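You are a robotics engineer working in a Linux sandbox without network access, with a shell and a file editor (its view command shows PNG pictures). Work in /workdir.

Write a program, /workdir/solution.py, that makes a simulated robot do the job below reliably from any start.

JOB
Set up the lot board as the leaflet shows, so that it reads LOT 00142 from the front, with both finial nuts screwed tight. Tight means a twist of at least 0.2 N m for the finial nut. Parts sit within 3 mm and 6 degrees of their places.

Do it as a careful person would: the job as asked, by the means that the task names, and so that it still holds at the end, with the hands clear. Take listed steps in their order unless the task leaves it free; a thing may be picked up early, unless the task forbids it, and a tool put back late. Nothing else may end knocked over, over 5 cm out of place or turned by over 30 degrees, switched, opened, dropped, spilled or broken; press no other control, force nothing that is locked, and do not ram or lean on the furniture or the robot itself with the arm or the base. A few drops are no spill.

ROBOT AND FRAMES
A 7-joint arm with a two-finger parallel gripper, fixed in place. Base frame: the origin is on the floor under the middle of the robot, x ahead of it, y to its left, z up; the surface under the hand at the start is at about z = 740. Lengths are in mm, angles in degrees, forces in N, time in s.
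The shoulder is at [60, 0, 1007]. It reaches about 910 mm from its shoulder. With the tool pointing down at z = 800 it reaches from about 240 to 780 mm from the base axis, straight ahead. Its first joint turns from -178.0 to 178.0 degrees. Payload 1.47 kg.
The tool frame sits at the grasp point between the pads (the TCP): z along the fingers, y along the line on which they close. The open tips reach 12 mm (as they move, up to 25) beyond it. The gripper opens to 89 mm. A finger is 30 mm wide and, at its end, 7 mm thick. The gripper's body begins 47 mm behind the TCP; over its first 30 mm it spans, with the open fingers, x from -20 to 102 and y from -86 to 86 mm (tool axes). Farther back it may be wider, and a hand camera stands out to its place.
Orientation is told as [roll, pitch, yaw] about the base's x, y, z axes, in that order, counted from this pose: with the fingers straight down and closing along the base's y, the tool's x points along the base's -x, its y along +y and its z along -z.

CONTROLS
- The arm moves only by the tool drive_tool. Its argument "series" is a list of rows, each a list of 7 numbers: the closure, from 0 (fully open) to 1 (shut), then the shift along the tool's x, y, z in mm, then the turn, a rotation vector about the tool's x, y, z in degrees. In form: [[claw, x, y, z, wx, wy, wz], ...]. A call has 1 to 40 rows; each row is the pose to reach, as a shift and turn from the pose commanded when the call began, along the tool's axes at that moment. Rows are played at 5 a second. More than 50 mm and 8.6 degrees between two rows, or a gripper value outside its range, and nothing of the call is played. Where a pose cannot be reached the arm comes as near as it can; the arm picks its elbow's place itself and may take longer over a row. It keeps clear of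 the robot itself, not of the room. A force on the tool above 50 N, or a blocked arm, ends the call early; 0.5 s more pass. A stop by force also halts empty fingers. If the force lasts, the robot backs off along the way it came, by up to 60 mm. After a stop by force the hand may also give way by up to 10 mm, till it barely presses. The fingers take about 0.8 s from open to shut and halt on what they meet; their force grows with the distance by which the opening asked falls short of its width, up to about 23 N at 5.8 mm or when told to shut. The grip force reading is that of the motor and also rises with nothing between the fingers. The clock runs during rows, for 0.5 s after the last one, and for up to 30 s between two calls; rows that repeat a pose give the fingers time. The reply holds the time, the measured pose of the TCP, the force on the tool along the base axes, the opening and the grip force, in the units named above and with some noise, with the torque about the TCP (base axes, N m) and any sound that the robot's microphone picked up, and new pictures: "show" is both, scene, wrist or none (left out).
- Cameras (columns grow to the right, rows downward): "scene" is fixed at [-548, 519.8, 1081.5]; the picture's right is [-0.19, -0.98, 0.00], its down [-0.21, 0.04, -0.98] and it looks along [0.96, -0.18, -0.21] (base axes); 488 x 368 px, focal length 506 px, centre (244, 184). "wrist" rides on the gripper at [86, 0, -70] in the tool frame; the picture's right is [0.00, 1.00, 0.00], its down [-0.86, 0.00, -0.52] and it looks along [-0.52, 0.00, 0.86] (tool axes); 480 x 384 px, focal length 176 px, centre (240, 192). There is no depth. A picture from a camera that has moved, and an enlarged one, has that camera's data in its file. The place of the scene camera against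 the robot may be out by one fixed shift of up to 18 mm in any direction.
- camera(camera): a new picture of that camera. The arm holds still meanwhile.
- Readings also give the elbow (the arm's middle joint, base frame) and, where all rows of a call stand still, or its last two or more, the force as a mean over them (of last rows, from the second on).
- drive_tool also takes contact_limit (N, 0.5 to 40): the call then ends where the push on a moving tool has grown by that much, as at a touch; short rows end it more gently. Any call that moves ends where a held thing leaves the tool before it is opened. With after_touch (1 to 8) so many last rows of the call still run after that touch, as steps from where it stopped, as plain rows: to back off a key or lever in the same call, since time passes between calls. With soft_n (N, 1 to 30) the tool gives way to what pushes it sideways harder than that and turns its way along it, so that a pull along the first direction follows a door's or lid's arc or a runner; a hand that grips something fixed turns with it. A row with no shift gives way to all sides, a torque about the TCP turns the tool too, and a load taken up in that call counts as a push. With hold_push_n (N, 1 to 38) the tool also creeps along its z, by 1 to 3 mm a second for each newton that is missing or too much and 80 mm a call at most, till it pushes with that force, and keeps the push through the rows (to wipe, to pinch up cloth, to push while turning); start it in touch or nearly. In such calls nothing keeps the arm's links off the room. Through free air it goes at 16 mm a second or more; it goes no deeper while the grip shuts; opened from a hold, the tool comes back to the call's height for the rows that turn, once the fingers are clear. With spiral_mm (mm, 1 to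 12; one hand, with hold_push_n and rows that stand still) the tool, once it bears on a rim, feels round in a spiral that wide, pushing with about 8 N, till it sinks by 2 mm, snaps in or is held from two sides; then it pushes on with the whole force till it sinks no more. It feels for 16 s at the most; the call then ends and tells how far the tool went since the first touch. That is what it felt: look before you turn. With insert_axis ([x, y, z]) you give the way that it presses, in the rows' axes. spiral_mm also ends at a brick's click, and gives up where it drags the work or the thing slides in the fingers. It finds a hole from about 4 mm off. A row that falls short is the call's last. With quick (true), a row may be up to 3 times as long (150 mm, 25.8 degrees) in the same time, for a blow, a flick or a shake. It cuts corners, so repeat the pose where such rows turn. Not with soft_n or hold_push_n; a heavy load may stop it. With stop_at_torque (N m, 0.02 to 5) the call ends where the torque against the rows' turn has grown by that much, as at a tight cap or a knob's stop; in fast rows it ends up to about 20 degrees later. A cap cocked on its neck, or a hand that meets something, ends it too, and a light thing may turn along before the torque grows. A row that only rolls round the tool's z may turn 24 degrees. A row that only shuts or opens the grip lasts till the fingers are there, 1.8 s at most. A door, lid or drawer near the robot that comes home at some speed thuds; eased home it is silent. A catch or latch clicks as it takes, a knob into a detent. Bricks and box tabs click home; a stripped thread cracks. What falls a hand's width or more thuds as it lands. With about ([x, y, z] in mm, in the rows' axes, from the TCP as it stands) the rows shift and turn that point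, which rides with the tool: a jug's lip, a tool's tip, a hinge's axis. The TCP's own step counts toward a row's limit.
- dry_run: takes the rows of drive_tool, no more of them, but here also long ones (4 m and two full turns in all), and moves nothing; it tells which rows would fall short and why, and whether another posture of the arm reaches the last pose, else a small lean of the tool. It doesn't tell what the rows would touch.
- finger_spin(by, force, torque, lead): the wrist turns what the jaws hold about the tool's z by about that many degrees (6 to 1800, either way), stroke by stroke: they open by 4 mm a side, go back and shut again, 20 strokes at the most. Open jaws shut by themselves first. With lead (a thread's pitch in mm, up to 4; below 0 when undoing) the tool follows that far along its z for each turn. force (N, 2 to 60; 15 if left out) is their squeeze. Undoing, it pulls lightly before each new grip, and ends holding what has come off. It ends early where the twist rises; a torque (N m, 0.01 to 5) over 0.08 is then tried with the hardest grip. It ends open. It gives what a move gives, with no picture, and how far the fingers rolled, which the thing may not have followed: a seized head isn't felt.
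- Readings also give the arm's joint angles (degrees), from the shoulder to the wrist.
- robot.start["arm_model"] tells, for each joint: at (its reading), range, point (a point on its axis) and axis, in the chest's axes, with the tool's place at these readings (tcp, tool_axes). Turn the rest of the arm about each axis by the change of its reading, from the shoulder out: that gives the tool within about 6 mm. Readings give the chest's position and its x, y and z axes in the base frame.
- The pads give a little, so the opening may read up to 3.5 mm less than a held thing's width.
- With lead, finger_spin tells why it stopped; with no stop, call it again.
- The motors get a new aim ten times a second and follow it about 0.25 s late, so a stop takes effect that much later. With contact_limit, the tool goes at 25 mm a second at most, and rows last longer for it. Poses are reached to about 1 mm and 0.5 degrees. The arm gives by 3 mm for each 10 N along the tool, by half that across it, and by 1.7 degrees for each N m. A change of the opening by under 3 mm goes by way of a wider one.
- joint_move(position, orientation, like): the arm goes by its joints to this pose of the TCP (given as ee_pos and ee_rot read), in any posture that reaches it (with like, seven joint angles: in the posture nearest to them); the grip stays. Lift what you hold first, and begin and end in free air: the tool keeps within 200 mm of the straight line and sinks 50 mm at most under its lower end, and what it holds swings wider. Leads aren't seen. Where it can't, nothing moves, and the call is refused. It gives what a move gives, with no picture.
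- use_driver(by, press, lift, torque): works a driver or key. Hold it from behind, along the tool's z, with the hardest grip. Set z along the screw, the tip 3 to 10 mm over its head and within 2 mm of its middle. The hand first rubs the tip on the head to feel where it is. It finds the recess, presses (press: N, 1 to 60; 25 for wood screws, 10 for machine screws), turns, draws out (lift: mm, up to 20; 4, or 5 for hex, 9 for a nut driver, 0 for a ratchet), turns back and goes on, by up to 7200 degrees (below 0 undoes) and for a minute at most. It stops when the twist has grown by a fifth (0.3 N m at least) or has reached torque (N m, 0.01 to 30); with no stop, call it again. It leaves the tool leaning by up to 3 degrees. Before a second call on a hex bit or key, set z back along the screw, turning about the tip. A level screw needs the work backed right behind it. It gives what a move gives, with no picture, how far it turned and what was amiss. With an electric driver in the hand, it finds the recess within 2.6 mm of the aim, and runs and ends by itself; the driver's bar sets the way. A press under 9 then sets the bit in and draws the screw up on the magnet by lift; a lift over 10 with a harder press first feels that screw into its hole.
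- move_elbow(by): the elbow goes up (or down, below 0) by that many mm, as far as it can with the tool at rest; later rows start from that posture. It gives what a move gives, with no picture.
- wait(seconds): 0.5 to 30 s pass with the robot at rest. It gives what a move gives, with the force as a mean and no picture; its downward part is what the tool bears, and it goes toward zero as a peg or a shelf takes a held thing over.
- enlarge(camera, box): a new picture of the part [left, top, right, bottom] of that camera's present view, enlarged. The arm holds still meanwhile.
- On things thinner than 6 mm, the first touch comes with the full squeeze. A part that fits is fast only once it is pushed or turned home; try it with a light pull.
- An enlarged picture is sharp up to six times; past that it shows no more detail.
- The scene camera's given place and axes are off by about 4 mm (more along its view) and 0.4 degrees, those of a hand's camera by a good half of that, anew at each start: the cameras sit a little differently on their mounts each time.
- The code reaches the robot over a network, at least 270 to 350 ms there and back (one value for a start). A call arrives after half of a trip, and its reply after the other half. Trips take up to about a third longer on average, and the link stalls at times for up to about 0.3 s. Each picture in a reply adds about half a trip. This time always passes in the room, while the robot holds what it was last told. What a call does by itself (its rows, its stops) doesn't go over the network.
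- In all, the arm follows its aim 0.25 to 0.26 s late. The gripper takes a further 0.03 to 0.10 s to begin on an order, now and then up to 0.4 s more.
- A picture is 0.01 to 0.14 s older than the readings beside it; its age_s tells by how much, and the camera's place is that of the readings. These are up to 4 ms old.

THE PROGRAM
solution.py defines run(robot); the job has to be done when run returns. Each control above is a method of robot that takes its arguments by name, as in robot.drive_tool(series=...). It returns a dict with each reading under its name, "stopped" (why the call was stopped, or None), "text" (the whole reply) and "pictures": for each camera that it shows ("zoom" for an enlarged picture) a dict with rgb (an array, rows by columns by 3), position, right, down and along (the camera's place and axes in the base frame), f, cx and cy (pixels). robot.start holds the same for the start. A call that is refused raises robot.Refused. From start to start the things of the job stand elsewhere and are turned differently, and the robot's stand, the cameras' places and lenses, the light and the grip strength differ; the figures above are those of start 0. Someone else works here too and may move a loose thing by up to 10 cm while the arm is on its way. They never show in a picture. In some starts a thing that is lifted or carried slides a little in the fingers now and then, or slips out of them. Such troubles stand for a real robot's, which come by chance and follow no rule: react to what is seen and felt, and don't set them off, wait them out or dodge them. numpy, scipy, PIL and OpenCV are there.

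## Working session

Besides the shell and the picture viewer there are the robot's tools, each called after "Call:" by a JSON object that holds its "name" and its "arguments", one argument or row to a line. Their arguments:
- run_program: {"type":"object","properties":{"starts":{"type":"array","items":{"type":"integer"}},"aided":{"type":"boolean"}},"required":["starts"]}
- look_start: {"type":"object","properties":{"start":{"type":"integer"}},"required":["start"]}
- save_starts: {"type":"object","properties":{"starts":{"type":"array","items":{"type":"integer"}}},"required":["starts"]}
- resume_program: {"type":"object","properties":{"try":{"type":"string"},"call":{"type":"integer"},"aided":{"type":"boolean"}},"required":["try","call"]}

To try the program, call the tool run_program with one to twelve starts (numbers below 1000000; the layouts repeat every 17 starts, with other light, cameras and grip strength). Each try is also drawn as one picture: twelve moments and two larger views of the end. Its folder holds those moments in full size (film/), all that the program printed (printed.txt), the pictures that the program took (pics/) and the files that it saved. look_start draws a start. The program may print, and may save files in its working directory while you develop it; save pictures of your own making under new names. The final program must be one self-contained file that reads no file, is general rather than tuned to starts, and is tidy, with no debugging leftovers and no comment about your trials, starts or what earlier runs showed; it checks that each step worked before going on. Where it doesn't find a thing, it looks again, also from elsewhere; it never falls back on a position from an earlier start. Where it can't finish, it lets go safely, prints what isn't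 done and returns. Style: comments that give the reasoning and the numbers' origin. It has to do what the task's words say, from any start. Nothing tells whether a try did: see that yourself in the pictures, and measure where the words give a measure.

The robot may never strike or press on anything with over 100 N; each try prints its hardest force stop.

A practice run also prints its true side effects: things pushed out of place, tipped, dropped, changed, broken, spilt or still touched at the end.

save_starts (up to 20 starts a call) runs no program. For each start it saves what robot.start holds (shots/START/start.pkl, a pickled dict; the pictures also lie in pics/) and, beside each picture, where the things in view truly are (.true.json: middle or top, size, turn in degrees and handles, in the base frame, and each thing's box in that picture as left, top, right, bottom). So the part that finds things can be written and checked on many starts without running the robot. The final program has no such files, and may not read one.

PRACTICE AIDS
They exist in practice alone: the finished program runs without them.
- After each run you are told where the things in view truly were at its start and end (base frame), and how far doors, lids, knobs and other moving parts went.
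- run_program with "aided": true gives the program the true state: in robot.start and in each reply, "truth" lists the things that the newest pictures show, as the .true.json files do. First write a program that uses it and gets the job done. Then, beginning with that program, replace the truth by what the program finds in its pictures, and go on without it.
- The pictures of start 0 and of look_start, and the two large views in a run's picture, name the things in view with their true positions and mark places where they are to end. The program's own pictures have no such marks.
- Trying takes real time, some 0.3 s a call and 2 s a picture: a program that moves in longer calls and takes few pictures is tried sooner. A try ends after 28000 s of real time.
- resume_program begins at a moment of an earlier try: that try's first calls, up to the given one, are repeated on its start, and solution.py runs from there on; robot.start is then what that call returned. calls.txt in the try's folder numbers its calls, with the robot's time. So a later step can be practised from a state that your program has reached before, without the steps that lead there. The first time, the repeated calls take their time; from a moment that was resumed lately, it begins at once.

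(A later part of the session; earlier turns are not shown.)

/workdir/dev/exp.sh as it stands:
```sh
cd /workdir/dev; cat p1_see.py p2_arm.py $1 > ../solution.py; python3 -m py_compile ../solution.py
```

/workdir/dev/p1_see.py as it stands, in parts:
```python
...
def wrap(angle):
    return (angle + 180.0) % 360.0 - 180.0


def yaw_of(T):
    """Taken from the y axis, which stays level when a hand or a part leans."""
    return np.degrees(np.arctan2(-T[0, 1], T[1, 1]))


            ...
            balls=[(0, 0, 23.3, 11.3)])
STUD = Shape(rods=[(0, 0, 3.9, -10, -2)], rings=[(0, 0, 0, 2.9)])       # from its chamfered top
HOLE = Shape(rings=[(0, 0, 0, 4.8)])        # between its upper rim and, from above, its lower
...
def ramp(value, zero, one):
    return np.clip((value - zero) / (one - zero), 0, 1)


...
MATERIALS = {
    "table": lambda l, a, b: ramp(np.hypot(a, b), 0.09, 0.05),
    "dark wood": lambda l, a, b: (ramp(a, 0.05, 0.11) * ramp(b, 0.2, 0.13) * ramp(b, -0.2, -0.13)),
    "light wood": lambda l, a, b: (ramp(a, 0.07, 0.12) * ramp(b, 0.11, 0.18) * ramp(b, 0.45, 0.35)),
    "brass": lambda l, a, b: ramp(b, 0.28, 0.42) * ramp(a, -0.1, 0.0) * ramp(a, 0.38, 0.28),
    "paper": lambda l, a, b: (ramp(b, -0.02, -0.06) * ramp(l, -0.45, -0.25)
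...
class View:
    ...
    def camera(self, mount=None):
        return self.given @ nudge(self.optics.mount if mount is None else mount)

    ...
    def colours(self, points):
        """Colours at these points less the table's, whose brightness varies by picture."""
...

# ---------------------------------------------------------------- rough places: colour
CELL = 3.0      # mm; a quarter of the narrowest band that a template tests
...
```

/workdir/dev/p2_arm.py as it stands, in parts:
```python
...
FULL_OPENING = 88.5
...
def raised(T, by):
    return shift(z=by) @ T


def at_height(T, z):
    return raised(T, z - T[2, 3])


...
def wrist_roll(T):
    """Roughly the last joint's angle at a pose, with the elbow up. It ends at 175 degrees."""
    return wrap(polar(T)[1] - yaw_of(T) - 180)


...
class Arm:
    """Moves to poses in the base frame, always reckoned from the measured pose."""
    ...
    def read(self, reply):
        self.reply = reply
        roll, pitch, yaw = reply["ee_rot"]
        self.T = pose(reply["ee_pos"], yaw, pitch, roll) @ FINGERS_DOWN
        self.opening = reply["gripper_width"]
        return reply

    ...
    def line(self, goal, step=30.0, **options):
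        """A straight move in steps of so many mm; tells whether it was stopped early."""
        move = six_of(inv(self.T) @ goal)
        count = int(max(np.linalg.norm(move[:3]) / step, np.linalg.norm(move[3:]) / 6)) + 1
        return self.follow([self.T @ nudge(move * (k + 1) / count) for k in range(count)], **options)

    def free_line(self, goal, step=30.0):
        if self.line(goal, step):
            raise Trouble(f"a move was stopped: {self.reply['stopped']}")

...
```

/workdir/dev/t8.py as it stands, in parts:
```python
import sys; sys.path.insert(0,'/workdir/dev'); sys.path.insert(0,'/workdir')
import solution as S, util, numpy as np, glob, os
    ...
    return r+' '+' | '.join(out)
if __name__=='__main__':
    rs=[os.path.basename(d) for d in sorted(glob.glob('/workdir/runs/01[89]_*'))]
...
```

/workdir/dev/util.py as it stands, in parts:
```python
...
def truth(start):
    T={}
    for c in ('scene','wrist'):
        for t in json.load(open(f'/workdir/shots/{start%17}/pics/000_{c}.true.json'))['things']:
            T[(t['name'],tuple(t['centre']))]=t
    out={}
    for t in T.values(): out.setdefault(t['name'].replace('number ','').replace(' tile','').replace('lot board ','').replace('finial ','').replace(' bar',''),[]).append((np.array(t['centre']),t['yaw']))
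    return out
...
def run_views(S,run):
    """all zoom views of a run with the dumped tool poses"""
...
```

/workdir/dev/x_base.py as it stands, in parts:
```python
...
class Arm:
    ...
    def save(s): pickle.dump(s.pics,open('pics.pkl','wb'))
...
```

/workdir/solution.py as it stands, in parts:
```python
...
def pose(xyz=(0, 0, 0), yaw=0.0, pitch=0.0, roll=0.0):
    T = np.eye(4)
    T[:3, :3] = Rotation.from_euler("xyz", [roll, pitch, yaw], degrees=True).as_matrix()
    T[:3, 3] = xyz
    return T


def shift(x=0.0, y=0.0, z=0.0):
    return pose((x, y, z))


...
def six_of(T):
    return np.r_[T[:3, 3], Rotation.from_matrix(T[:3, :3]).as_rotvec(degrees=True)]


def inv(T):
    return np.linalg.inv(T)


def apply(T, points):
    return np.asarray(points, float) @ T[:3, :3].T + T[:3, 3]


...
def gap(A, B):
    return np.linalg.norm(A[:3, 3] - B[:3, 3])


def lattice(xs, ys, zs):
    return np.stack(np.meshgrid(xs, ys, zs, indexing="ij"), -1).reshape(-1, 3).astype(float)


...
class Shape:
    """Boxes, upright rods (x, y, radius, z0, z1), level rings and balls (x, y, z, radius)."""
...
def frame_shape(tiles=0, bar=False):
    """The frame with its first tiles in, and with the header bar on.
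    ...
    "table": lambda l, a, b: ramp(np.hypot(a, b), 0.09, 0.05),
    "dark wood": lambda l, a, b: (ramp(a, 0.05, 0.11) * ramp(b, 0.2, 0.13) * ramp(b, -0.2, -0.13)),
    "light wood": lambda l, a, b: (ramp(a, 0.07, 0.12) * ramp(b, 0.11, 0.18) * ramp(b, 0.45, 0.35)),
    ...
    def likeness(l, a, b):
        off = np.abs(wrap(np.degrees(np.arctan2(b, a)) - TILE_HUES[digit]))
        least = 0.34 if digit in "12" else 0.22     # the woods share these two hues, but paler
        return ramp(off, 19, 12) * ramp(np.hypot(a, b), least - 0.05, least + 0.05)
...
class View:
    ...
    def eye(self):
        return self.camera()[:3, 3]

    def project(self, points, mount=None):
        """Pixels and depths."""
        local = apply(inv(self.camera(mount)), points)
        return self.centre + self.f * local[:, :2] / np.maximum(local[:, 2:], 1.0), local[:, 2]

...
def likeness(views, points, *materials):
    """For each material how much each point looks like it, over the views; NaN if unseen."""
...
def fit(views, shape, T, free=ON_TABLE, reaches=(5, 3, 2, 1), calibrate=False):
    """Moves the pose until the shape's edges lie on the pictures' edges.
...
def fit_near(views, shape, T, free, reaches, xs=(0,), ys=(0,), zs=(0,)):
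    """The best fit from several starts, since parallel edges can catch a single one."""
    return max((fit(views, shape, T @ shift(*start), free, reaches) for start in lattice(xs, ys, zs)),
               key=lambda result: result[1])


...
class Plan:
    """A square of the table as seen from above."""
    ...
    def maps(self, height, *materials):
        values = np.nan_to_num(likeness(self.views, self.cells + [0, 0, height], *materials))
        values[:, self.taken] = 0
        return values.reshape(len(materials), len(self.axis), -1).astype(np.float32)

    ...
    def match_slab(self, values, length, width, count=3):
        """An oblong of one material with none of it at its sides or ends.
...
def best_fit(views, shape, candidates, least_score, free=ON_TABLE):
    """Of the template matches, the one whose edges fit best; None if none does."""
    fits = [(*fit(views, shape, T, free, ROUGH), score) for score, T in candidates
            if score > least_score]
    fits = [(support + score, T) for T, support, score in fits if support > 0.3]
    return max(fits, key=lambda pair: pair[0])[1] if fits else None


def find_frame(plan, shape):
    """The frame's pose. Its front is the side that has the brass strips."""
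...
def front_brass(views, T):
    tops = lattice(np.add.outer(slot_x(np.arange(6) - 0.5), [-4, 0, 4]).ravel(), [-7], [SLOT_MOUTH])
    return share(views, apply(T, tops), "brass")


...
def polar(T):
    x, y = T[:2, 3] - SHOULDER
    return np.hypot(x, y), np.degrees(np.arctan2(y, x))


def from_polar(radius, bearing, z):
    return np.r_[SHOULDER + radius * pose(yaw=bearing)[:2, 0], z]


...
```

```bash
cd /workdir && cat > dev/t9.py <<'E'
import sys; sys.path.insert(0,'/workdir/dev'); sys.path.insert(0,'/workdir')
import solution as S, util, numpy as np, glob, os, time
from multiprocessing import Pool
def new_find(plan, shape):
    T = S.best_fit(plan.views, shape, plan.match_slab(plan.maps(10, "dark wood")[0], 330, 96), 0.45)
    if T is None: return None
    fits=[S.fit(plan.views, shape, T @ S.shift(y=y) @ turn, reaches=(5,3,2)) for turn in (np.eye(4), S.ABOUT_TURN) for y in (0,-8,8,-16,16)]
    return max(fits,key=lambda f:f[1]+S.front_brass(plan.views,f[0]))[0]
def one(r):
    try: V=util.run_views(S,r)
    except Exception: return r
    V[0].optics.mount=np.zeros(6)
    tr=util.truth(int(r.split('start')[1])); F=S.pose((*tr['frame'][0][0][:2],740),tr['frame'][0][1]); out=[]
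    for v in V[:4]:
        if abs(v.tool[2,3]-1170)>4: break
        plan=S.Plan([v],S.from_polar(450,S.polar(v.tool)[1],0),400)
        T=S.find_frame(plan,S.frame_shape())
        if T is None: continue
        T2=new_find(plan,S.frame_shape())
        out.append(str([np.round(S.six_of(S.inv(F)@t)[[0,1,5]]).astype(int).tolist() for t in (T,T2)]).replace(' ',''))
    return r+' '+' '.join(out)
if __name__=='__main__':
    rs=[os.path.basename(d) for d in sorted(glob.glob('/workdir/runs/01[389]_*'))]
    for l in Pool(8).map(one,rs): print(l)
E
python3 dev/t9.py
```

```text
013_start42 [[-2,1,0],[-2,1,0]] [[-26,1,0],[-23,-4,0]] [[-1,1,0],[-1,1,0]] [[-3,2,0],[-2,2,0]]
013_start43 [[0,8,0],[0,8,0]] [[-1,8,0],[-1,8,0]] [[-38,7,1],[-38,7,1]]
013_start44 [[-2,4,0],[-2,4,0]] [[-3,4,0],[-3,4,0]] [[-1,2,0],[-1,2,0]]
013_start45 [[5,5,0],[5,5,0]] [[5,0,0],[5,0,0]] [[24,-3,0],[23,-17,-1]]
013_start46 [[0,2,-1],[0,2,-1]] [[1,3,-1],[1,3,-1]] [[-1,3,0],[0,3,-1]] [[-1,4,0],[-1,4,0]]
013_start47 [[-4,0,0],[-4,0,0]] [[-3,1,0],[-4,6,0]] [[-3,-1,0],[-3,-1,0]]
013_start48 [[3,2,0],[3,2,0]] [[3,3,0],[4,3,0]] [[3,-1,0],[3,-1,0]] [[-1,-3,0],[-1,-3,0]]
013_start49
013_start50 [[1,-5,0],[1,-5,0]] [[2,-4,0],[2,-4,0]] [[2,-5,0],[2,-5,0]]
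013_start51 [[0,-1,0],[0,-1,0]] [[1,0,0],[1,0,0]] [[0,2,0],[0,2,0]]
013_start52 [[-3,-2,0],[-3,-2,0]] [[-3,-4,0],[-3,-4,0]] [[-2,-6,0],[-2,-6,0]]
013_start53 [[2,-2,0],[1,-2,0]] [[3,-2,0],[3,-6,0]]
018_start45 [[5,5,0],[5,5,0]] [[5,0,0],[5,0,0]] [[64,-3,0],[61,-9,0]]
018_start48 [[3,2,0],[3,2,0]] [[4,3,0],[4,3,0]] [[3,-1,0],[3,-1,0]] [[-1,-3,0],[-1,-3,0]]
018_start55 [[1,-2,1],[1,-2,1]] [[0,-2,0],[0,-2,1]] [[2,-2,0],[2,-2,0]] [[3,-1,0],[3,-1,0]]
018_start56 [[0,-4,0],[0,-4,0]] [[-1,-4,0],[-1,-14,-180]] [[-2,-4,0],[-2,-4,0]]
019_start57 [[2,-3,0],[2,-3,0]] [[0,-4,0],[0,-4,0]] [[2,-3,0],[2,-3,0]] [[2,0,0],[2,0,0]]
019_start58 [[2,3,-1],[2,3,-1]] [[2,2,-1],[2,2,-1]] [[3,1,0],[3,1,0]]
019_start59 [[2,0,0],[2,-16,180]] [[1,0,0],[0,0,0]] [[-1,3,0],[-1,3,0]]
019_start60 [[2,5,0],[1,5,0]] [[1,4,0],[1,4,0]] [[1,2,0],[1,2,0]]
019_start61 [[0,0,0],[0,0,0]] [[0,0,0],[0,0,0]] [[-1,0,0],[-1,0,0]] [[-1,-1,0],[-1,-1,0]]
019_start62 [[4,-1,0],[4,-1,0]] [[21,-2,1],[18,-9,1]]
019_start63 [[0,1,-1],[0,1,-1]] [[-1,2,-1],[0,2,-1]] [[-1,4,-1],[-1,4,-1]]
019_start64 [[0,-3,0],[-1,2,0]] [[0,-3,0],[0,2,0]] [[0,-3,0],[1,-12,-180]]
019_start65 [[3,0,0],[3,0,0]] [[4,1,0],[4,1,0]] [[2,1,0],[2,1,0]] [[0,1,0],[0,1,0]]
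019_start66 [[0,4,0],[0,4,0]] [[2,3,0],[2,3,0]] [[-9,4,0],[-9,-1,0]]
019_start67 [[-5,0,0],[-5,0,0]] [[-5,1,0],[-5,1,0]] [[-4,-2,0],[-4,-2,0]] [[-3,-3,0],[-2,-11,-180]]
019_start68 [[19,-1,-1],[19,-16,-2]] [[-4,-3,-1],[-4,-3,-1]] [[-1,-6,-1],[-1,-6,-1]] [[2,-5,-1],[2,-5,-1]]
```

```bash
cd /workdir && cat > dev/t8.py <<'E'
import sys; sys.path.insert(0,'/workdir/dev'); sys.path.insert(0,'/workdir')
import solution as S, util, numpy as np, glob, os, cv2
from PIL import Image
def centroid(v,top):
    grid=S.lattice(np.arange(-6,6.1,.2),np.arange(-6,6.1,.2),[-1]); grid=grid[np.hypot(*grid.T[:2])<6]
    for _ in range(5):
        w=np.nan_to_num(S.likeness([v],S.apply(top,grid),'brass')[0])
        if w.sum()<1: return top,0
        top=top@S.shift(*(w@grid/w.sum())[:2])
    return top,w.sum()*.04
ims=[]
def one(r):
    V=util.run_views(S,r); out=[]
    for v in V:
        fr=[t for t in v.e['truth'] or [] if 'frame' in t['name']]
        if not fr or v.e['load']: continue
        F=S.pose((*fr[0]['centre'][:2],740),fr[0]['yaw'])
        for x in (-142,142):
            top=F@S.shift(x,0,139)
            d=v.eye()-top[:3,3]
            if np.hypot(*d[:2])<14 and 260<d[2]<290 and v.f>900:
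                C,a=centroid(v,top); res=[]
                for sh in (S.STUD,S.Shape(rings=[(0,0,-1,3.9)])):
                    T,s=S.fit_near([v],sh,top,S.UPRIGHT,(2,1.5,1,0.7),(-3,0,3),(-3,0,3)); res.append(S.gap(T,C))
                out.append('%d %.1f %.1f'%(a,*res))
                if min(res)>0.3 or max(res)>1.2:
                    u=v.project(C[None,:3,3])[0][0]; im=cv2.getRectSubPix(v.rgb,(60,60),tuple(map(float,u-.5)))
                    im=cv2.resize(im,(180,180),interpolation=cv2.INTER_CUBIC); cv2.circle(im,(90,90),int(4.0*v.f/276*3),(0,255,255),1); ims.append(im)
    return r+' '+' | '.join(out)
for d in sorted(glob.glob('/workdir/runs/01[89]_*')): print(one(os.path.basename(d)))
ims=(ims+ims)[:14]; Image.fromarray(np.vstack([np.hstack(ims[:7]),np.hstack(ims[7:14])])).save('/workdir/tmp/a.png')
E
python3 dev/t8.py
cat > dev/t9.py <<'E'
import sys; sys.path.insert(0,'/workdir/dev'); sys.path.insert(0,'/workdir')
import solution as S, util, numpy as np, glob, os, time
from multiprocessing import Pool
def one(r):
    try: V=util.run_views(S,r)
    except Exception: return r
    V[0].optics.mount=np.zeros(6)
    tr=util.truth(int(r.split('start')[1])); F=S.pose((*tr['frame'][0][0][:2],740),tr['frame'][0][1]); out=[]
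    W=[]
    for v in V:
        if abs(v.tool[2,3]-1170)>4: break
        W.append(v)
    T=S.find_frame(S.Plan(W,F[:2,3]+10,260),S.frame_shape())
    return r[-2:]+str(np.round(S.six_of(S.inv(F)@T)[[0,1,5]]).astype(int).tolist()).replace(' ','')
if __name__=='__main__':
    rs=[os.path.basename(d) for d in sorted(glob.glob('/workdir/runs/01[389]_*'))]
    print(*Pool(2).map(one,rs))
E
python3 dev/t9.py
```

```text
018_start45 48 0.2 0.2 | 52 5.4 0.3 | 62 0.4 1.1 | 64 0.3 1.1
018_start48 46 0.1 0.2 | 48 0.3 0.1 | 61 0.4 1.0 | 58 0.4 0.9
018_start55 50 0.3 0.1 | 51 0.2 0.3 | 60 0.1 0.9 | 66 0.2 1.0
018_start56 49 0.2 0.2 | 47 0.2 0.1 | 65 0.4 1.2 | 56 0.4 1.0
019_start57 43 0.1 0.2 | 48 0.2 0.2 | 51 0.3 1.3 | 54 0.8 1.6
019_start58 49 0.2 0.2 | 54 1.4 0.2 | 53 1.4 0.3 | 53 1.1 0.1 | 53 1.4 0.2 | 49 0.2 0.2 | 53 1.3 0.3 | 54 1.2 0.2 | 54 1.1 0.2 | 54 1.3 0.3 | 49 0.2 0.2 | 54 1.3 0.2 | 67 1.1 0.8 | 62 0.5 0.8
019_start59 49 0.5 0.3 | 52 0.7 0.3 | 55 0.7 1.1 | 53 0.5 0.6 | 50 0.1 1.0
019_start60 
019_start61 
019_start62 
019_start63 50 0.2 0.3 | 53 0.2 0.4 | 71 0.7 1.0 | 62 0.8 0.9
019_start64 52 0.3 0.4 | 45 0.2 0.0 | 61 0.6 0.7 | 56 0.3 0.5
019_start65 46 0.1 0.1 | 49 0.3 0.1 | 46 0.2 0.1 | 50 0.4 0.1 | 64 0.4 0.9 | 61 0.3 1.1
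019_start66 
019_start67 52 0.2 0.2 | 49 0.2 0.1 | 74 0.5 1.2 | 71 0.6 1.2 | 70 0.6 1.1 | 68 1.0 0.9 | 72 0.6 1.1
019_start68 49 0.3 0.1 | 53 0.3 0.1 | 49 0.2 0.1 | 53 0.2 0.1 | 50 0.3 0.1 | 54 1.0 0.3
42[-2,1,0] 43[0,8,1] 44[-2,4,0] 45[5,-1,-1] 46[0,3,0] 47[-3,1,0] 48[2,0,-1] 013_start49 50[2,-5,0] 51[0,0,0] 52[-2,-3,0] 53[2,-2,0] 45[5,-1,-1] 48[3,-1,0] 55[1,-2,0] 56[0,-4,0] 57[2,-3,0] 58[2,2,-1] 59[0,0,0] 60[1,4,1] 61[0,0,0] 62[4,-1,0] 63[0,2,0] 64[0,-3,0] 65[3,1,0] 66[1,4,0] 67[-5,0,0] 68[-1,-5,-1]
```

View /workdir/tmp/a.png

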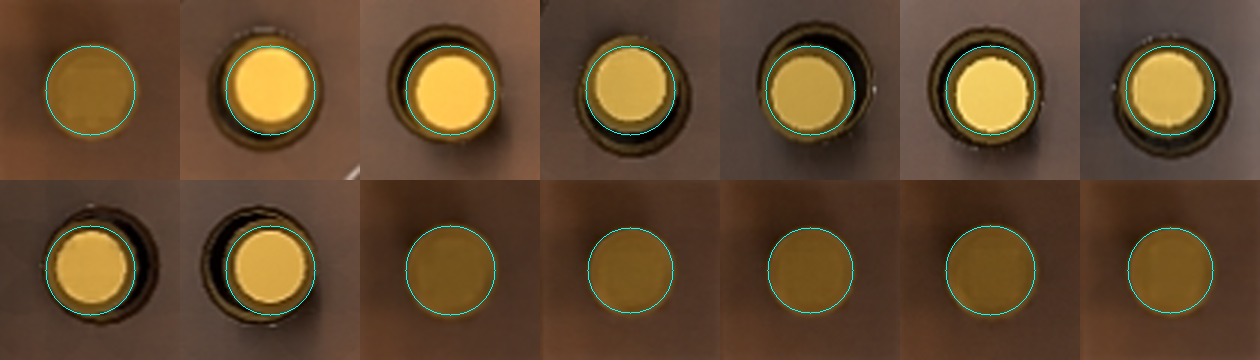

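```bash
cd /workdir && python3 - <<'E'
p='dev/t8.py'; s=open(p).read()
a=s.index('def centroid'); b=s.index('ims=[]')
s=s[:a]+'''def centroid(v,top):
    grid=S.lattice(*[np.arange(-7,7.1,.2)]*2,[0]); grid=grid[np.hypot(*grid.T[:2])<7]
    for _ in range(4):
        l,a,b=v.colours(S.apply(top,grid)).T
        brass=S.MATERIALS['brass'](l,a,b)
        if brass.sum()<100: return top,0
        w=brass*S.ramp(l-np.percentile(l[brass>.5],80),-0.3,-0.15)
        top=top@S.shift(*(w@grid/w.sum())[:2])
    return top,w.sum()*.04
'''+s[b:]
s=s.replace("if min(res)>0.3 or max(res)>1.2:","if min(res)>0.3 or (a>32 and res[1]>.25):").replace("out.append('%d %.1f %.1f'%(a,*res))","out.append('%d %.1f'%(a,min(res)))")
open(p,'w').write(s)
E
python3 dev/t8.py
```

```text
018_start45 27 0.0 | 47 0.2 | 27 0.0 | 27 0.0
018_start48 26 0.0 | 27 0.0 | 26 0.0 | 27 0.0
018_start55 27 0.0 | 27 0.0 | 26 0.0 | 27 0.3
018_start56 27 0.0 | 26 0.0 | 26 0.0 | 27 0.2
019_start57 23 0.1 | 26 0.0 | 26 0.0 | 26 0.5
019_start58 27 0.0 | 48 0.2 | 48 0.3 | 48 0.2 | 48 0.2 | 27 0.0 | 48 0.2 | 49 0.3 | 48 0.1 | 48 0.3 | 27 0.0 | 48 0.2 | 27 0.5 | 27 0.0
019_start59 27 0.4 | 27 0.5 | 27 0.6 | 27 0.5 | 26 0.0
019_start60 
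019_start61 
019_start62 
019_start63 27 0.0 | 28 0.0 | 27 0.5 | 26 0.5
019_start64 27 0.0 | 25 0.2 | 27 0.2 | 26 0.2
019_start65 26 0.0 | 27 0.0 | 26 0.0 | 27 0.0 | 27 0.0 | 27 0.0
019_start66 
019_start67 29 0.1 | 27 0.0 | 28 0.0 | 27 0.0 | 27 0.0 | 27 0.6 | 27 0.0
019_start68 28 0.0 | 30 0.1 | 29 0.0 | 30 0.1 | 28 0.0 | 30 0.2
```

View /workdir/tmp/a.png

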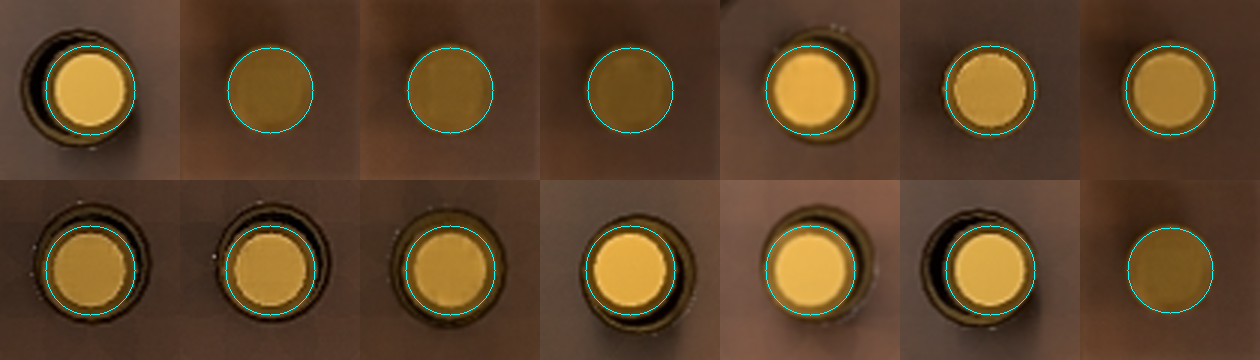

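```bash
cd /workdir && cat > dev/t10.py <<'E'
import sys; sys.path.insert(0,'/workdir/dev'); sys.path.insert(0,'/workdir')
import solution as S, util, numpy as np, glob, os, cv2
from PIL import Image
ims=[]
def one(r):
    V=util.run_views(S,r); n=0
    for v in V:
        fr=[t for t in v.e['truth'] or [] if 'header' in t['name']]
        if not fr or v.e['load'] or fr[0]['centre'][2]>760: continue
        F=S.pose((*fr[0]['centre'][:2],740),fr[0]['yaw'])
        for x in (-142,142):
            top=F@S.shift(x,0,28)
            d=v.eye()-top[:3,3]
            if np.hypot(*d[:2])<14 and 260<d[2]<290 and v.f>900 and n<2:
                C,s=S.fit_near([v],S.HOLE,top,S.UPRIGHT,(2,1.5,1,0.7),(-3,0,3),(-3,0,3)); n+=1
                u=v.project(C[None,:3,3])[0][0]; im=cv2.getRectSubPix(v.rgb,(60,60),tuple(map(float,u-.5)))
                im=cv2.resize((255*(im/255.)**.7).astype(np.uint8),(180,180),interpolation=cv2.INTER_CUBIC); cv2.circle(im,(90,90),int(6.6*v.f/276*3),(0,255,255),1); ims.append(im)
for d in sorted(glob.glob('/workdir/runs/01[89]_*')): one(os.path.basename(d))
ims=(ims+ims)[:21]; Image.fromarray(np.vstack([np.hstack(ims[k:k+7]) for k in (0,7,14)])).save('/workdir/tmp/a.png')
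E
python3 dev/t10.py; grep -n 'fingers.*way' runs/019_start67/log.txt | head -1; awk '$2>608 && $2<620' runs/019_start67/calls.txt;  awk '$2>88 && $2<100' runs/019_start58/calls.txt; awk '$2>212 && $2<226' runs/019_start64/calls.txt; awk '$2>505 && $2<535' runs/019_start68/calls.txt
```

```text
85:TROUBLE the finial nut was in the fingers' way [481.0, 302.5, 784.0, 135.3] 573.4
267 614.1 s drive_tool
268 614.5 s enlarge
269 615.8 s drive_tool
270 617.9 s drive_tool
36 88.8 s drive_tool
37 90.6 s drive_tool
38 92.2 s drive_tool
39 96.4 s drive_tool
40 97.4 s drive_tool
41 98.4 s drive_tool
42 99.4 s drive_tool
92 212.9 s drive_tool
93 214.7 s drive_tool
94 218.0 s drive_tool
95 218.4 s enlarge
96 221.3 s drive_tool
97 223.5 s drive_tool
98 225.0 s drive_tool
254 505.1 s drive_tool
255 506.1 s drive_tool
256 507.1 s drive_tool
257 508.1 s drive_tool
258 510.7 s drive_tool
259 513.5 s drive_tool
260 520.7 s drive_tool
261 523.7 s drive_tool
262 530.4 s drive_tool
263 531.5 s drive_tool
264 532.5 s drive_tool
265 533.5 s drive_tool
```

View /workdir/tmp/a.png

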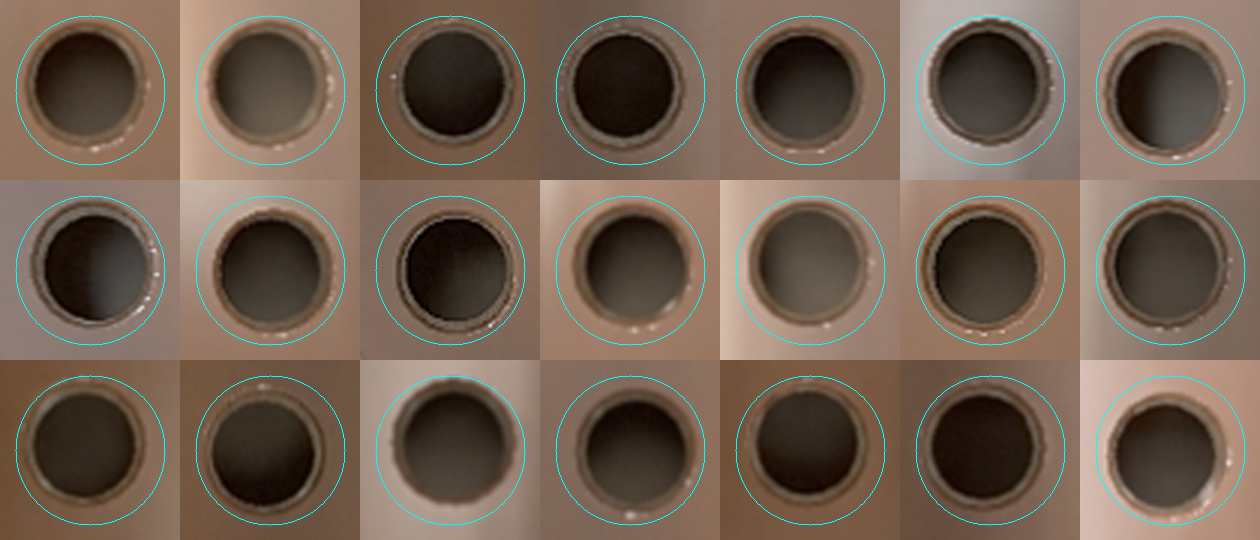

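```bash
cd /workdir && python3 - <<'E'
p='dev/p1_see.py'; s=open(p).read()
i=s.index('STUD = Shape('); j=s.index('\n\n',i)
s=s[:i]+'STUD_RIMS, HOLE_RIMS = (2.2, 4.4), (3.8, 6.2)       # the radii between which their rims lie'+s[j:]
s=s.replace('''# ---------------------------------------------------------------- rough places: colour''','''def ring_centre(view, T, rims):
    """The point, within 5 mm of T and at its height, round which the colours change in rings.

    Chamfers and shadows put several rims close together, and a fit of one circle would catch
    different ones on different sides. Returns the point and the contrast across the rims.
    """
    ticks = np.arange(-12, 12.05, 0.1)
    points = apply(T, lattice(ticks, ticks, [0]))
    patch = view.colours(points).reshape(len(ticks), -1, 3).astype(np.float32)
    radius = np.hypot(*np.meshgrid(ticks, ticks))
    rings = [np.float32(abs(radius - r) < 0.15) for r in np.arange(*rims, 0.3)]
    means = [cv2.filter2D(patch, -1, ring / ring.sum()) for ring in rings]
    contrast = np.sqrt((np.diff(means, axis=0) ** 2).sum((0, 3))) * (radius < 5)
    return points[contrast.argmax()], contrast.max()


# ---------------------------------------------------------------- rough places: colour''')
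open(p,'w').write(s)
E
cat > dev/t10.py <<'E'
import sys; sys.path.insert(0,'/workdir/dev'); sys.path.insert(0,'/workdir')
import p1_see as S, util, numpy as np, glob, os, cv2
from PIL import Image
ims={0:[],1:[]}
def one(r):
    V=util.run_views(S,r); out={0:[],1:[]}
    for v in V:
      for kind,name,h,rims in ((0,'header',28,S.HOLE_RIMS),(1,'frame',139,S.STUD_RIMS)):
        fr=[t for t in v.e['truth'] or [] if name in t['name']]
        if not fr or v.e['load'] or fr[0]['centre'][2]>820: continue
        F=S.pose((*fr[0]['centre'][:2],740),fr[0]['yaw'])
        for x in (-142,142):
            top=F@S.shift(x,0,h)
            d=v.eye()-top[:3,3]
            if np.hypot(*d[:2])<14 and 260<d[2]<290 and v.f>900:
                C,s=S.ring_centre(v,top,rims); s2=S.ring_centre(v,top@S.shift(-np.sign(x)*14,0),rims)[1]; out[kind].append('%.2f/%.2f'%(s,s2))
                u=v.project(C[None])[0][0]; im=cv2.getRectSubPix(v.rgb,(60,60),tuple(map(float,u-.5)))
                im=cv2.resize((255*(im/255.)**.7).astype(np.uint8),(120,120),interpolation=cv2.INTER_CUBIC); cv2.circle(im,(60,60),int((6.2,4.4)[kind]*v.f/276*2),(0,255,255),1); ims[kind].append(im)
    print(r[-2:],*out[0][:2],'|',*out[1][:5])
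for d in sorted(glob.glob('/workdir/runs/01[89]_*')): one(os.path.basename(d))
ims=ims[0][:20]+ims[1][::3][:20]; Image.fromarray(np.vstack([np.hstack(ims[k:k+10]) for k in (0,10,20,30)])).save('/workdir/tmp/a.png')
E
python3 dev/t10.py;  awk '$2>566 && $2<574' runs/019_start67/calls.txt
```

```text
45 0.67/0.10 0.50/0.04 | 0.63/0.50 0.30/0.44 0.68/0.02 0.76/0.06
48 0.82/0.10 1.01/0.09 | 0.73/0.57 0.62/0.43 0.77/0.06 0.76/0.13
55 0.71/0.13 0.76/0.08 | 0.62/0.41 0.55/0.40 0.74/0.02 0.77/0.08
56 0.66/0.06 0.79/0.11 | 0.61/0.36 0.70/0.50 0.89/0.09 0.80/0.01
57 0.70/0.04 0.81/0.12 | 0.87/0.49 0.73/0.42 0.88/0.01 0.87/0.13
58 0.63/0.09 0.47/0.04 | 0.59/0.35 0.30/0.38 0.28/0.37 0.30/0.38 0.29/0.36
59 0.69/0.10 0.65/0.04 | 0.64/0.39 0.58/0.38 0.78/0.04 0.81/0.04 0.83/0.10
60 |
61 |
62 |
63 0.70/0.05 0.72/0.10 | 0.58/0.54 0.47/0.40 0.62/0.01 0.82/0.04
64 0.70/0.09 0.63/0.11 | 0.54/0.34 0.78/0.47 0.70/0.02 0.76/0.08
65 0.72/0.10 0.89/0.10 | 0.69/0.45 0.59/0.46 0.71/0.42 0.61/0.49 0.66/0.01
66 |
67 0.75/0.05 0.80/0.10 | 0.44/0.38 0.50/0.48 0.45/0.05 0.57/0.05 0.61/0.04
68 0.67/0.12 0.69/0.07 | 0.42/0.44 0.36/0.38 0.41/0.41 0.36/0.39 0.43/0.43
248 569.6 s drive_tool
249 570.0 s enlarge
250 571.2 s drive_tool
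251 573.4 s drive_tool
```

View /workdir/tmp/a.png

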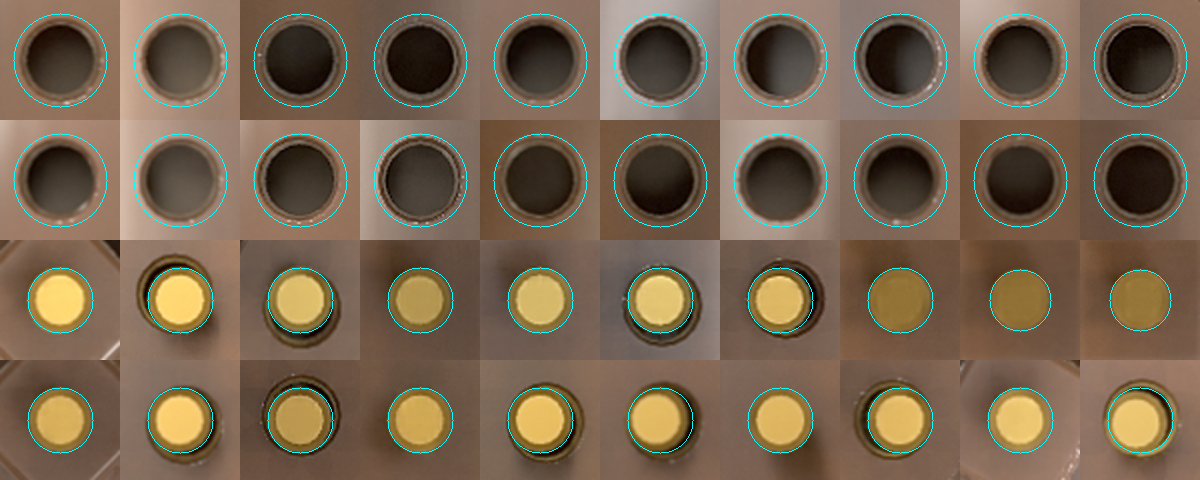

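```bash
cd /workdir && python3 - <<'E'
p='dev/p1_see.py'; s=open(p).read()
s=s.replace('STUD_RIMS, HOLE_RIMS = (2.2, 4.4), (3.8, 6.2)       # the radii between which their rims lie','').replace('\n\n\n\ndef tip','\n\n\ndef tip')
i=s.index('def ring_centre'); j=s.index('# ---------------------------------------------------------------- rough places')
s=s[:i]+'''def hole_centre(view, T):
    """The point, within 5 mm of T, round which the colours change in rings; None if there is none.

    A chamfered hole shows several rims, 4 to 6 mm from its middle, and a fit of one circle
    would catch different ones on different sides.
    """
    ticks = np.arange(-12, 12.05, 0.1)
    points = apply(T, lattice(ticks, ticks, [0]))
    patch = view.colours(points).reshape(len(ticks), -1, 3).astype(np.float32)
    radius = np.hypot(*np.meshgrid(ticks, ticks))
    rings = [np.float32(abs(radius - r) < 0.15) for r in np.arange(3.8, 6.2, 0.3)]
    means = [cv2.filter2D(patch, -1, ring / ring.sum()) for ring in rings]
    contrast = np.sqrt((np.diff(means, axis=0) ** 2).sum((0, 3))) * (radius < 5)
    return points[contrast.argmax()] if contrast.max() > 0.3 else None      # holes 0.5 up, wood 0.1


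def stud_centre(view, T):
    """The middle of the brightest brass near T; None if that isn't a stud's top.

    The flat top has 27 square mm; where no light glances off it, the whole stud's 50 look alike.
    """
    disc = lattice(*[np.arange(-7, 7.1, 0.2)] * 2, [0])
    disc = disc[np.hypot(*disc.T[:2]) < 7]
    for _ in range(5):
        colours = view.colours(apply(T, disc)).T
        brass = MATERIALS["brass"](*colours)
        if (brass > 0.5).sum() < 100:
            return None
        weights = brass * ramp(colours[0] - np.percentile(colours[0, brass > 0.5], 80), -0.3, -0.15)
        T = T @ shift(*weights @ disc / weights.sum())
    return T[:3, 3] if 18 < weights.sum() * 0.2 ** 2 < 60 else None


'''+s[j:]
open(p,'w').write(s)
E
cat > dev/e2.py <<'E'
def run(robot):
    arm = Arm(robot); arm.claw = 1 - arm.opening / FULL_OPENING
    T0 = arm.T.copy()
    def rd():
        r = arm.read(robot.wait(seconds=1.5)); f = r.get('mean force', r['wrist_force'])
        print(np.round(arm.T[2,3],1), np.round(arm.T[:3,:3].T @ f, 2), np.round(arm.T[:3,:3].T @ r['ft_torque'], 2), r['joint angles'])
    rd()
    for z in (790, 786, 785, 784, 783, 782, 781):
        arm.line(at_height(T0, z), 2); rd()
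    robot.camera(camera='scene')
    print(list(arm.reply.keys()))
    from PIL import Image
    p = robot.start['pictures'] if robot.start.get('pictures') else {}
    r = robot.camera(camera='scene')['pictures']['scene']
    d = arm.T[:3,3] + [0,0,80] - r['position']; u = r['cx'] + r['f'] * (d @ r['right']) / (d @ r['along']); v = r['cy'] + r['f'] * (d @ r['down']) / (d @ r['along'])
    robot.enlarge(camera='scene', box=[int(u-70), int(v-60), int(u+70), int(v+45)])
E
sh dev/exp.sh e2.py
```

```text
(no output)
```

Call:
{"name": "resume_program", "arguments": {
  "try": "019_start67",
  "call": 250
}}

```text
start 67: the program ran to its end; ended at 602 s after 18 calls; force stops 0; side effects: lb header is still touched; picture: runs/020_start67/film.png
truly, at the start (base frame, mm): lot board frame middle [355.0, 469.0, 809.0], turned 132.0 degrees; number zero tile middle [172.0, 674.0, 782.0], turned -53.0 degrees; number zero tile middle [703.0, 216.0, 782.0], turned -15.0 degrees; number one tile middle [541.0, 260.0, 782.0], turned -15.0 degrees; number four tile middle [139.0, 719.0, 782.0], turned -53.0 degrees; number two tile middle [595.0, 245.0, 782.0], turned -15.0 degrees; header bar middle [267.0, 367.0, 754.0], turned -48.0 degrees; finial nut middle [97.0, 528.0, 757.0], turned 120.0 degrees; finial nut middle [482.0, 304.0, 757.0], turned 135.0 degrees; number nine tile middle [649.0, 231.0, 782.0], turned -15.0 degrees; tile holder middle [622.0, 238.0, 752.0], turned -15.0 degrees
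truly, at the end (base frame, mm): lot board frame middle [355.0, 469.0, 809.0], turned 132.0 degrees; header bar middle [356.0, 470.0, 852.0], turned 132.0 degrees; finial nut middle [97.0, 528.0, 757.0], turned 120.0 degrees; finial nut middle [482.0, 304.0, 757.0], turned 135.0 degrees; tile holder middle [622.0, 238.0, 752.0], turned -15.0 degrees; number nine tile middle [649.0, 230.0, 782.0], turned -15.0 degrees; leaflet middle [576.0, 679.0, 873.0], turned -61.0 degrees; number seven tile middle [206.0, 629.0, 782.0], turned -53.0 degrees
805.5 [ 0.15  0.02 -0.21] [-0.    0.01 -0.01] [46.2, 22.6, -11.0, 116.4, 6.3, 41.7, 76.1]
790.0 [ 0.11 -0.06  0.22] [-0.    0.01  0.02] [45.9, 24.4, -10.6, 116.8, 6.8, 39.5, 75.7]
786.1 [ 0.16  0.25 -0.03] [-0.02  0.01 -0.01] [45.8, 24.8, -10.5, 116.8, 7.0, 39.1, 75.6]
784.1 [ 0.2   0.14 -0.55] [ 0.04 -0.07 -0.  ] [45.8, 25.2, -10.4, 116.7, 7.1, 38.8, 75.5]
784.4 [ 0.03  0.19 -0.35] [ 0.01 -0.04 -0.02] [45.8, 25.1, -10.5, 116.8, 7.0, 38.8, 75.6]
784.2 [-0.02  0.37 -2.49] [ 0.04 -0.1  -0.02] [45.6, 25.1, -10.3, 116.8, 7.3, 38.7, 75.3]
783.9 [-0.11  1.02 -6.74] [ 0.16 -0.39 -0.08] [45.6, 25.0, -10.3, 117.2, 7.5, 37.8, 75.5]
783.9 [ 0.44  1.17 -9.93] [ 0.21 -0.57 -0.05] [45.5, 25.2, -10.2, 116.7, 7.4, 38.6, 75.0]
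['stopped', 'text', 'time_s', 'ee_pos', 'ee_rot', 'wrist_force', 'mean force', 'ft_torque', 'gripper_width', 'finger_force', 'joint angles', 'elbow', 'chest position', 'chest axes', 'pictures']
```

```bash
cd /workdir && python3 - <<'E'
import glob, numpy as np
from PIL import Image
f=sorted(glob.glob('runs/020_start67/pics/*zoom*.png'))[-1]
a=Image.open(f).convert('RGB').resize((600,450))
b=Image.open('runs/020_start67/film.png').convert('RGB').crop((55,600,585,1000)).resize((600,450))
Image.fromarray(np.hstack([np.array(a),np.array(b)])).save('tmp/a.png')
E
```

```text
(no output)
```

View /workdir/tmp/a.png

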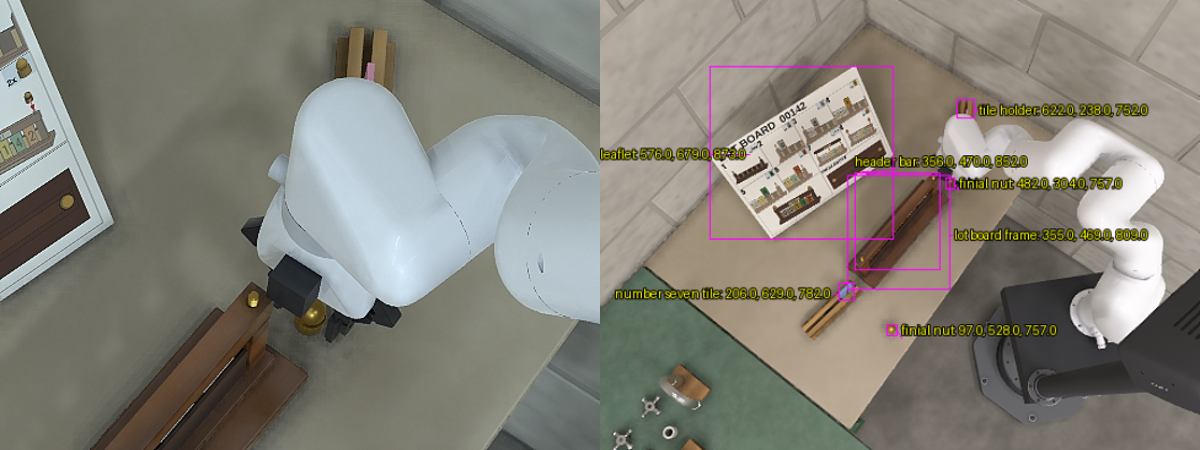

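```bash
cd /workdir
cat > dev/e2.py <<'E'
def run(robot):
    arm = Arm(robot); arm.claw = 1 - arm.opening / FULL_OPENING
    def show(tag): print(tag, arm.reply['joint angles'], arm.reply['elbow'], arm.reply['ee_pos'], arm.reply['ee_rot'], arm.reply['time_s'], round(polar(arm.T)[1]), round(wrist_roll(arm.T)))
    show('start')
    bearing = polar(arm.T)[1]
    if abs(arm.reply['joint angles'][0]) > 170:
        arm.read(robot.move_elbow(by=-60)); show('elbow')
        for goal in (at_height(arm.T, 1170), None):
            try: arm.free_line(goal if goal is not None else shift(*(from_polar(300, bearing, 1170) - arm.T[:3, 3])) @ arm.T)
            except Trouble as why: print(why)
            show('line')
    def jm(r, z, like, yaw=None):
        try:
            arm.read(robot.joint_move(position=from_polar(r, bearing, z).tolist(), orientation=[0, 0, wrap(bearing + 180) if yaw is None else yaw], like=like)); show('jm')
            return True
        except robot.Refused as why: print('refused', r, z, like, why)
    good = np.array([bearing, -30, 0, 110, 0, 90, 0])
    if not jm(300, 1170, good.tolist()):
        jm(300, 1170, ((good + arm.reply['joint angles']) / 2).tolist())
        jm(300, 1170, good.tolist())
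E
sh dev/exp.sh e2.py
```

```text
(no output)
```

Call:
{"name": "resume_program", "arguments": {
  "try": "019_start58",
  "call": 39
}}

```text
start 58: the program ran to its end; ended at 105 s after 4 calls; force stops 0; side effects: none; picture: runs/021_start58/film.png
truly, at the start (base frame, mm): lot board frame middle [334.0, 440.0, 809.0], turned -58.0 degrees; number zero tile middle [65.0, 629.0, 782.0], turned -13.0 degrees; number zero tile middle [537.0, 93.0, 782.0], turned -55.0 degrees; number one tile middle [439.0, 229.0, 782.0], turned -55.0 degrees; number four tile middle [11.0, 642.0, 782.0], turned -13.0 degrees; number two tile middle [472.0, 184.0, 782.0], turned -55.0 degrees; header bar middle [207.0, 403.0, 754.0], turned 133.0 degrees; finial nut middle [-1.0, 466.0, 757.0], turned -65.0 degrees; finial nut middle [337.0, 221.0, 757.0], turned 43.0 degrees; number seven tile middle [120.0, 616.0, 782.0], turned -13.0 degrees; leaflet middle [549.0, 521.0, 873.0], turned -41.0 degrees; tile holder middle [65.0, 629.0, 752.0], turned -13.0 degrees; tile holder middle [488.0, 161.0, 752.0], turned -55.0 degrees; number nine tile middle [504.0, 138.0, 782.0], turned -55.0 degrees
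truly, at the end (base frame, mm): lot board frame middle [334.0, 440.0, 809.0], turned -58.0 degrees; number zero tile middle [65.0, 629.0, 782.0], turned -13.0 degrees; number zero tile middle [416.0, 468.0, 752.0], turned -59.0 degrees; number one tile middle [439.0, 229.0, 782.0], turned -55.0 degrees; number four tile middle [11.0, 642.0, 782.0], turned -13.0 degrees; number two tile middle [472.0, 184.0, 782.0], turned -55.0 degrees; header bar middle [207.0, 403.0, 754.0], turned 133.0 degrees; finial nut middle [-1.0, 466.0, 757.0], turned -65.0 degrees; finial nut middle [337.0, 221.0, 757.0], turned 43.0 degrees
start [175.5, -52.2, -90.9, 92.9, -52.0, 87.5, -35.3] [294.4, 35.9, 1189.0] [376.2, 451.3, 971.9] [-0.2, 0.2, -57.5] 96.4 55 -68
elbow [175.6, -53.7, -89.7, 92.5, -53.4, 88.7, -34.7] [301.2, 34.1, 1178.5] [376.4, 451.6, 972.4] [-0.2, 0.3, -57.5] 97.5 55 -68
the arm fell short of a pose
line [175.5, -53.1, -89.2, 91.6, -52.8, 89.4, -35.2] [296.5, 33.4, 1183.6] [377.9, 450.7, 982.3] [-0.1, 0.4, -57.5] 99.0 55 -68
line [136.6, -53.0, -37.8, 108.5, -32.4, 113.7, -25.4] [232.6, -118.9, 1216.5] [230.7, 245.6, 1169.7] [0.1, 0.4, -57.5] 102.0 55 -67
jm [53.1, -30.2, 1.2, 111.2, 0.6, 99.1, -0.6] [-2.2, -85.7, 1284.9] [232.3, 245.5, 1169.6] [0.1, -0.2, -125.2] 104.6 55 0
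```

Call:
{"name": "resume_program", "arguments": {
  "try": "019_start64",
  "call": 97
}}

```text
start 64: the program ran to its end; ended at 231 s after 3 calls; force stops 0; side effects: none; picture: runs/022_start64/film.png
truly, at the start (base frame, mm): lot board frame middle [444.0, 278.0, 809.0], turned 147.0 degrees; number zero tile middle [270.0, 548.0, 782.0], turned -33.0 degrees; number zero tile middle [711.0, -67.0, 782.0], turned -64.0 degrees; number one tile middle [636.0, 83.0, 782.0], turned -64.0 degrees; number four tile middle [223.0, 579.0, 782.0], turned -33.0 degrees; number two tile middle [661.0, 33.0, 782.0], turned -64.0 degrees; header bar middle [370.0, 119.0, 754.0], turned -40.0 degrees; finial nut middle [193.0, 320.0, 757.0], turned -129.0 degrees; finial nut middle [513.0, -41.0, 757.0], turned 109.0 degrees; number nine tile middle [686.0, -17.0, 782.0], turned -64.0 degrees; tile holder middle [674.0, 8.0, 752.0], turned -64.0 degrees
truly, at the end (base frame, mm): lot board frame middle [444.0, 278.0, 809.0], turned 147.0 degrees; number zero tile middle [486.0, 251.0, 800.0], turned 147.0 degrees; number zero tile middle [528.0, 224.0, 800.0], turned 147.0 degrees; number one tile middle [636.0, 83.0, 782.0], turned -63.0 degrees; number four tile middle [223.0, 579.0, 782.0], turned -33.0 degrees; number two tile middle [661.0, 33.0, 782.0], turned -63.0 degrees; header bar middle [370.0, 119.0, 754.0], turned -40.0 degrees; finial nut middle [193.0, 320.0, 757.0], turned -129.0 degrees; finial nut middle [513.0, -41.0, 757.0], turned 109.0 degrees
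start [132.8, 51.1, -153.7, 122.0, 14.6, 88.1, 19.9] [-62.3, 163.6, 1227.7] [358.1, -25.4, 1173.4] [0.1, 18.0, 135.1] 223.5 -5 40
refused 300 1170 [-4.870198422019304, -30.0, 0.0, 110.0, 0.0, 90.0, 0.0] it found no way there; nothing moved
jm [35.6, -34.9, -24.4, 110.5, -13.8, 101.8, 17.2] [-32.8, -90.4, 1277.7] [358.6, -25.4, 1169.8] [-0.1, -0.2, 175.2] 229.0 -5 0
jm [-4.9, -30.2, -0.1, 111.2, 0.0, 99.0, -0.1] [-39.5, 10.4, 1290.0] [359.1, -25.9, 1169.9] [0.0, -0.1, 175.2] 230.9 -5 0
```

```bash
cd /workdir && cat > dev/e2.py <<'E'
def run(robot):
    arm = Arm(robot); arm.claw = 1
    T0 = arm.T.copy(); Y = pose(yaw=yaw_of(T0))[:3,:3]
    def rd(tag):
        r = arm.read(robot.wait(seconds=0.8)); f = r.get('mean force', r['wrist_force'])
        print(tag, np.round(arm.T[2,3]-T0[2,3],1), np.round(Y.T @ f, 1), np.round(Y.T @ r['ft_torque'], 2), np.round(six_of(inv(T0) @ arm.T)[3:],1))
    rd('start')
    for z in (4, 6, 8, 10, 12):
        arm.line(raised(T0, -z), 2); rd(z)
    arm.line(T0, 3); rd('up')
    s = arm.line(raised(T0, -11), 2, contact_limit=8, soft_n=2); print(s, arm.reply['wrist_force'], arm.reply['ft_torque']); rd('soft')
    arm.line(T0, 3); rd('up')
    for yaw in (0.8, 1.6):
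        G = pose(T0[:3,3], yaw) @ shift(*-T0[:3,3]) @ T0
        arm.line(G); arm.line(G)
        s = arm.line(raised(G, -11), 2, contact_limit=8); print(yaw, s); rd('hard')
        arm.line(G, 3); rd('up')
E
sh dev/exp.sh e2.py
```

```text
(no output)
```

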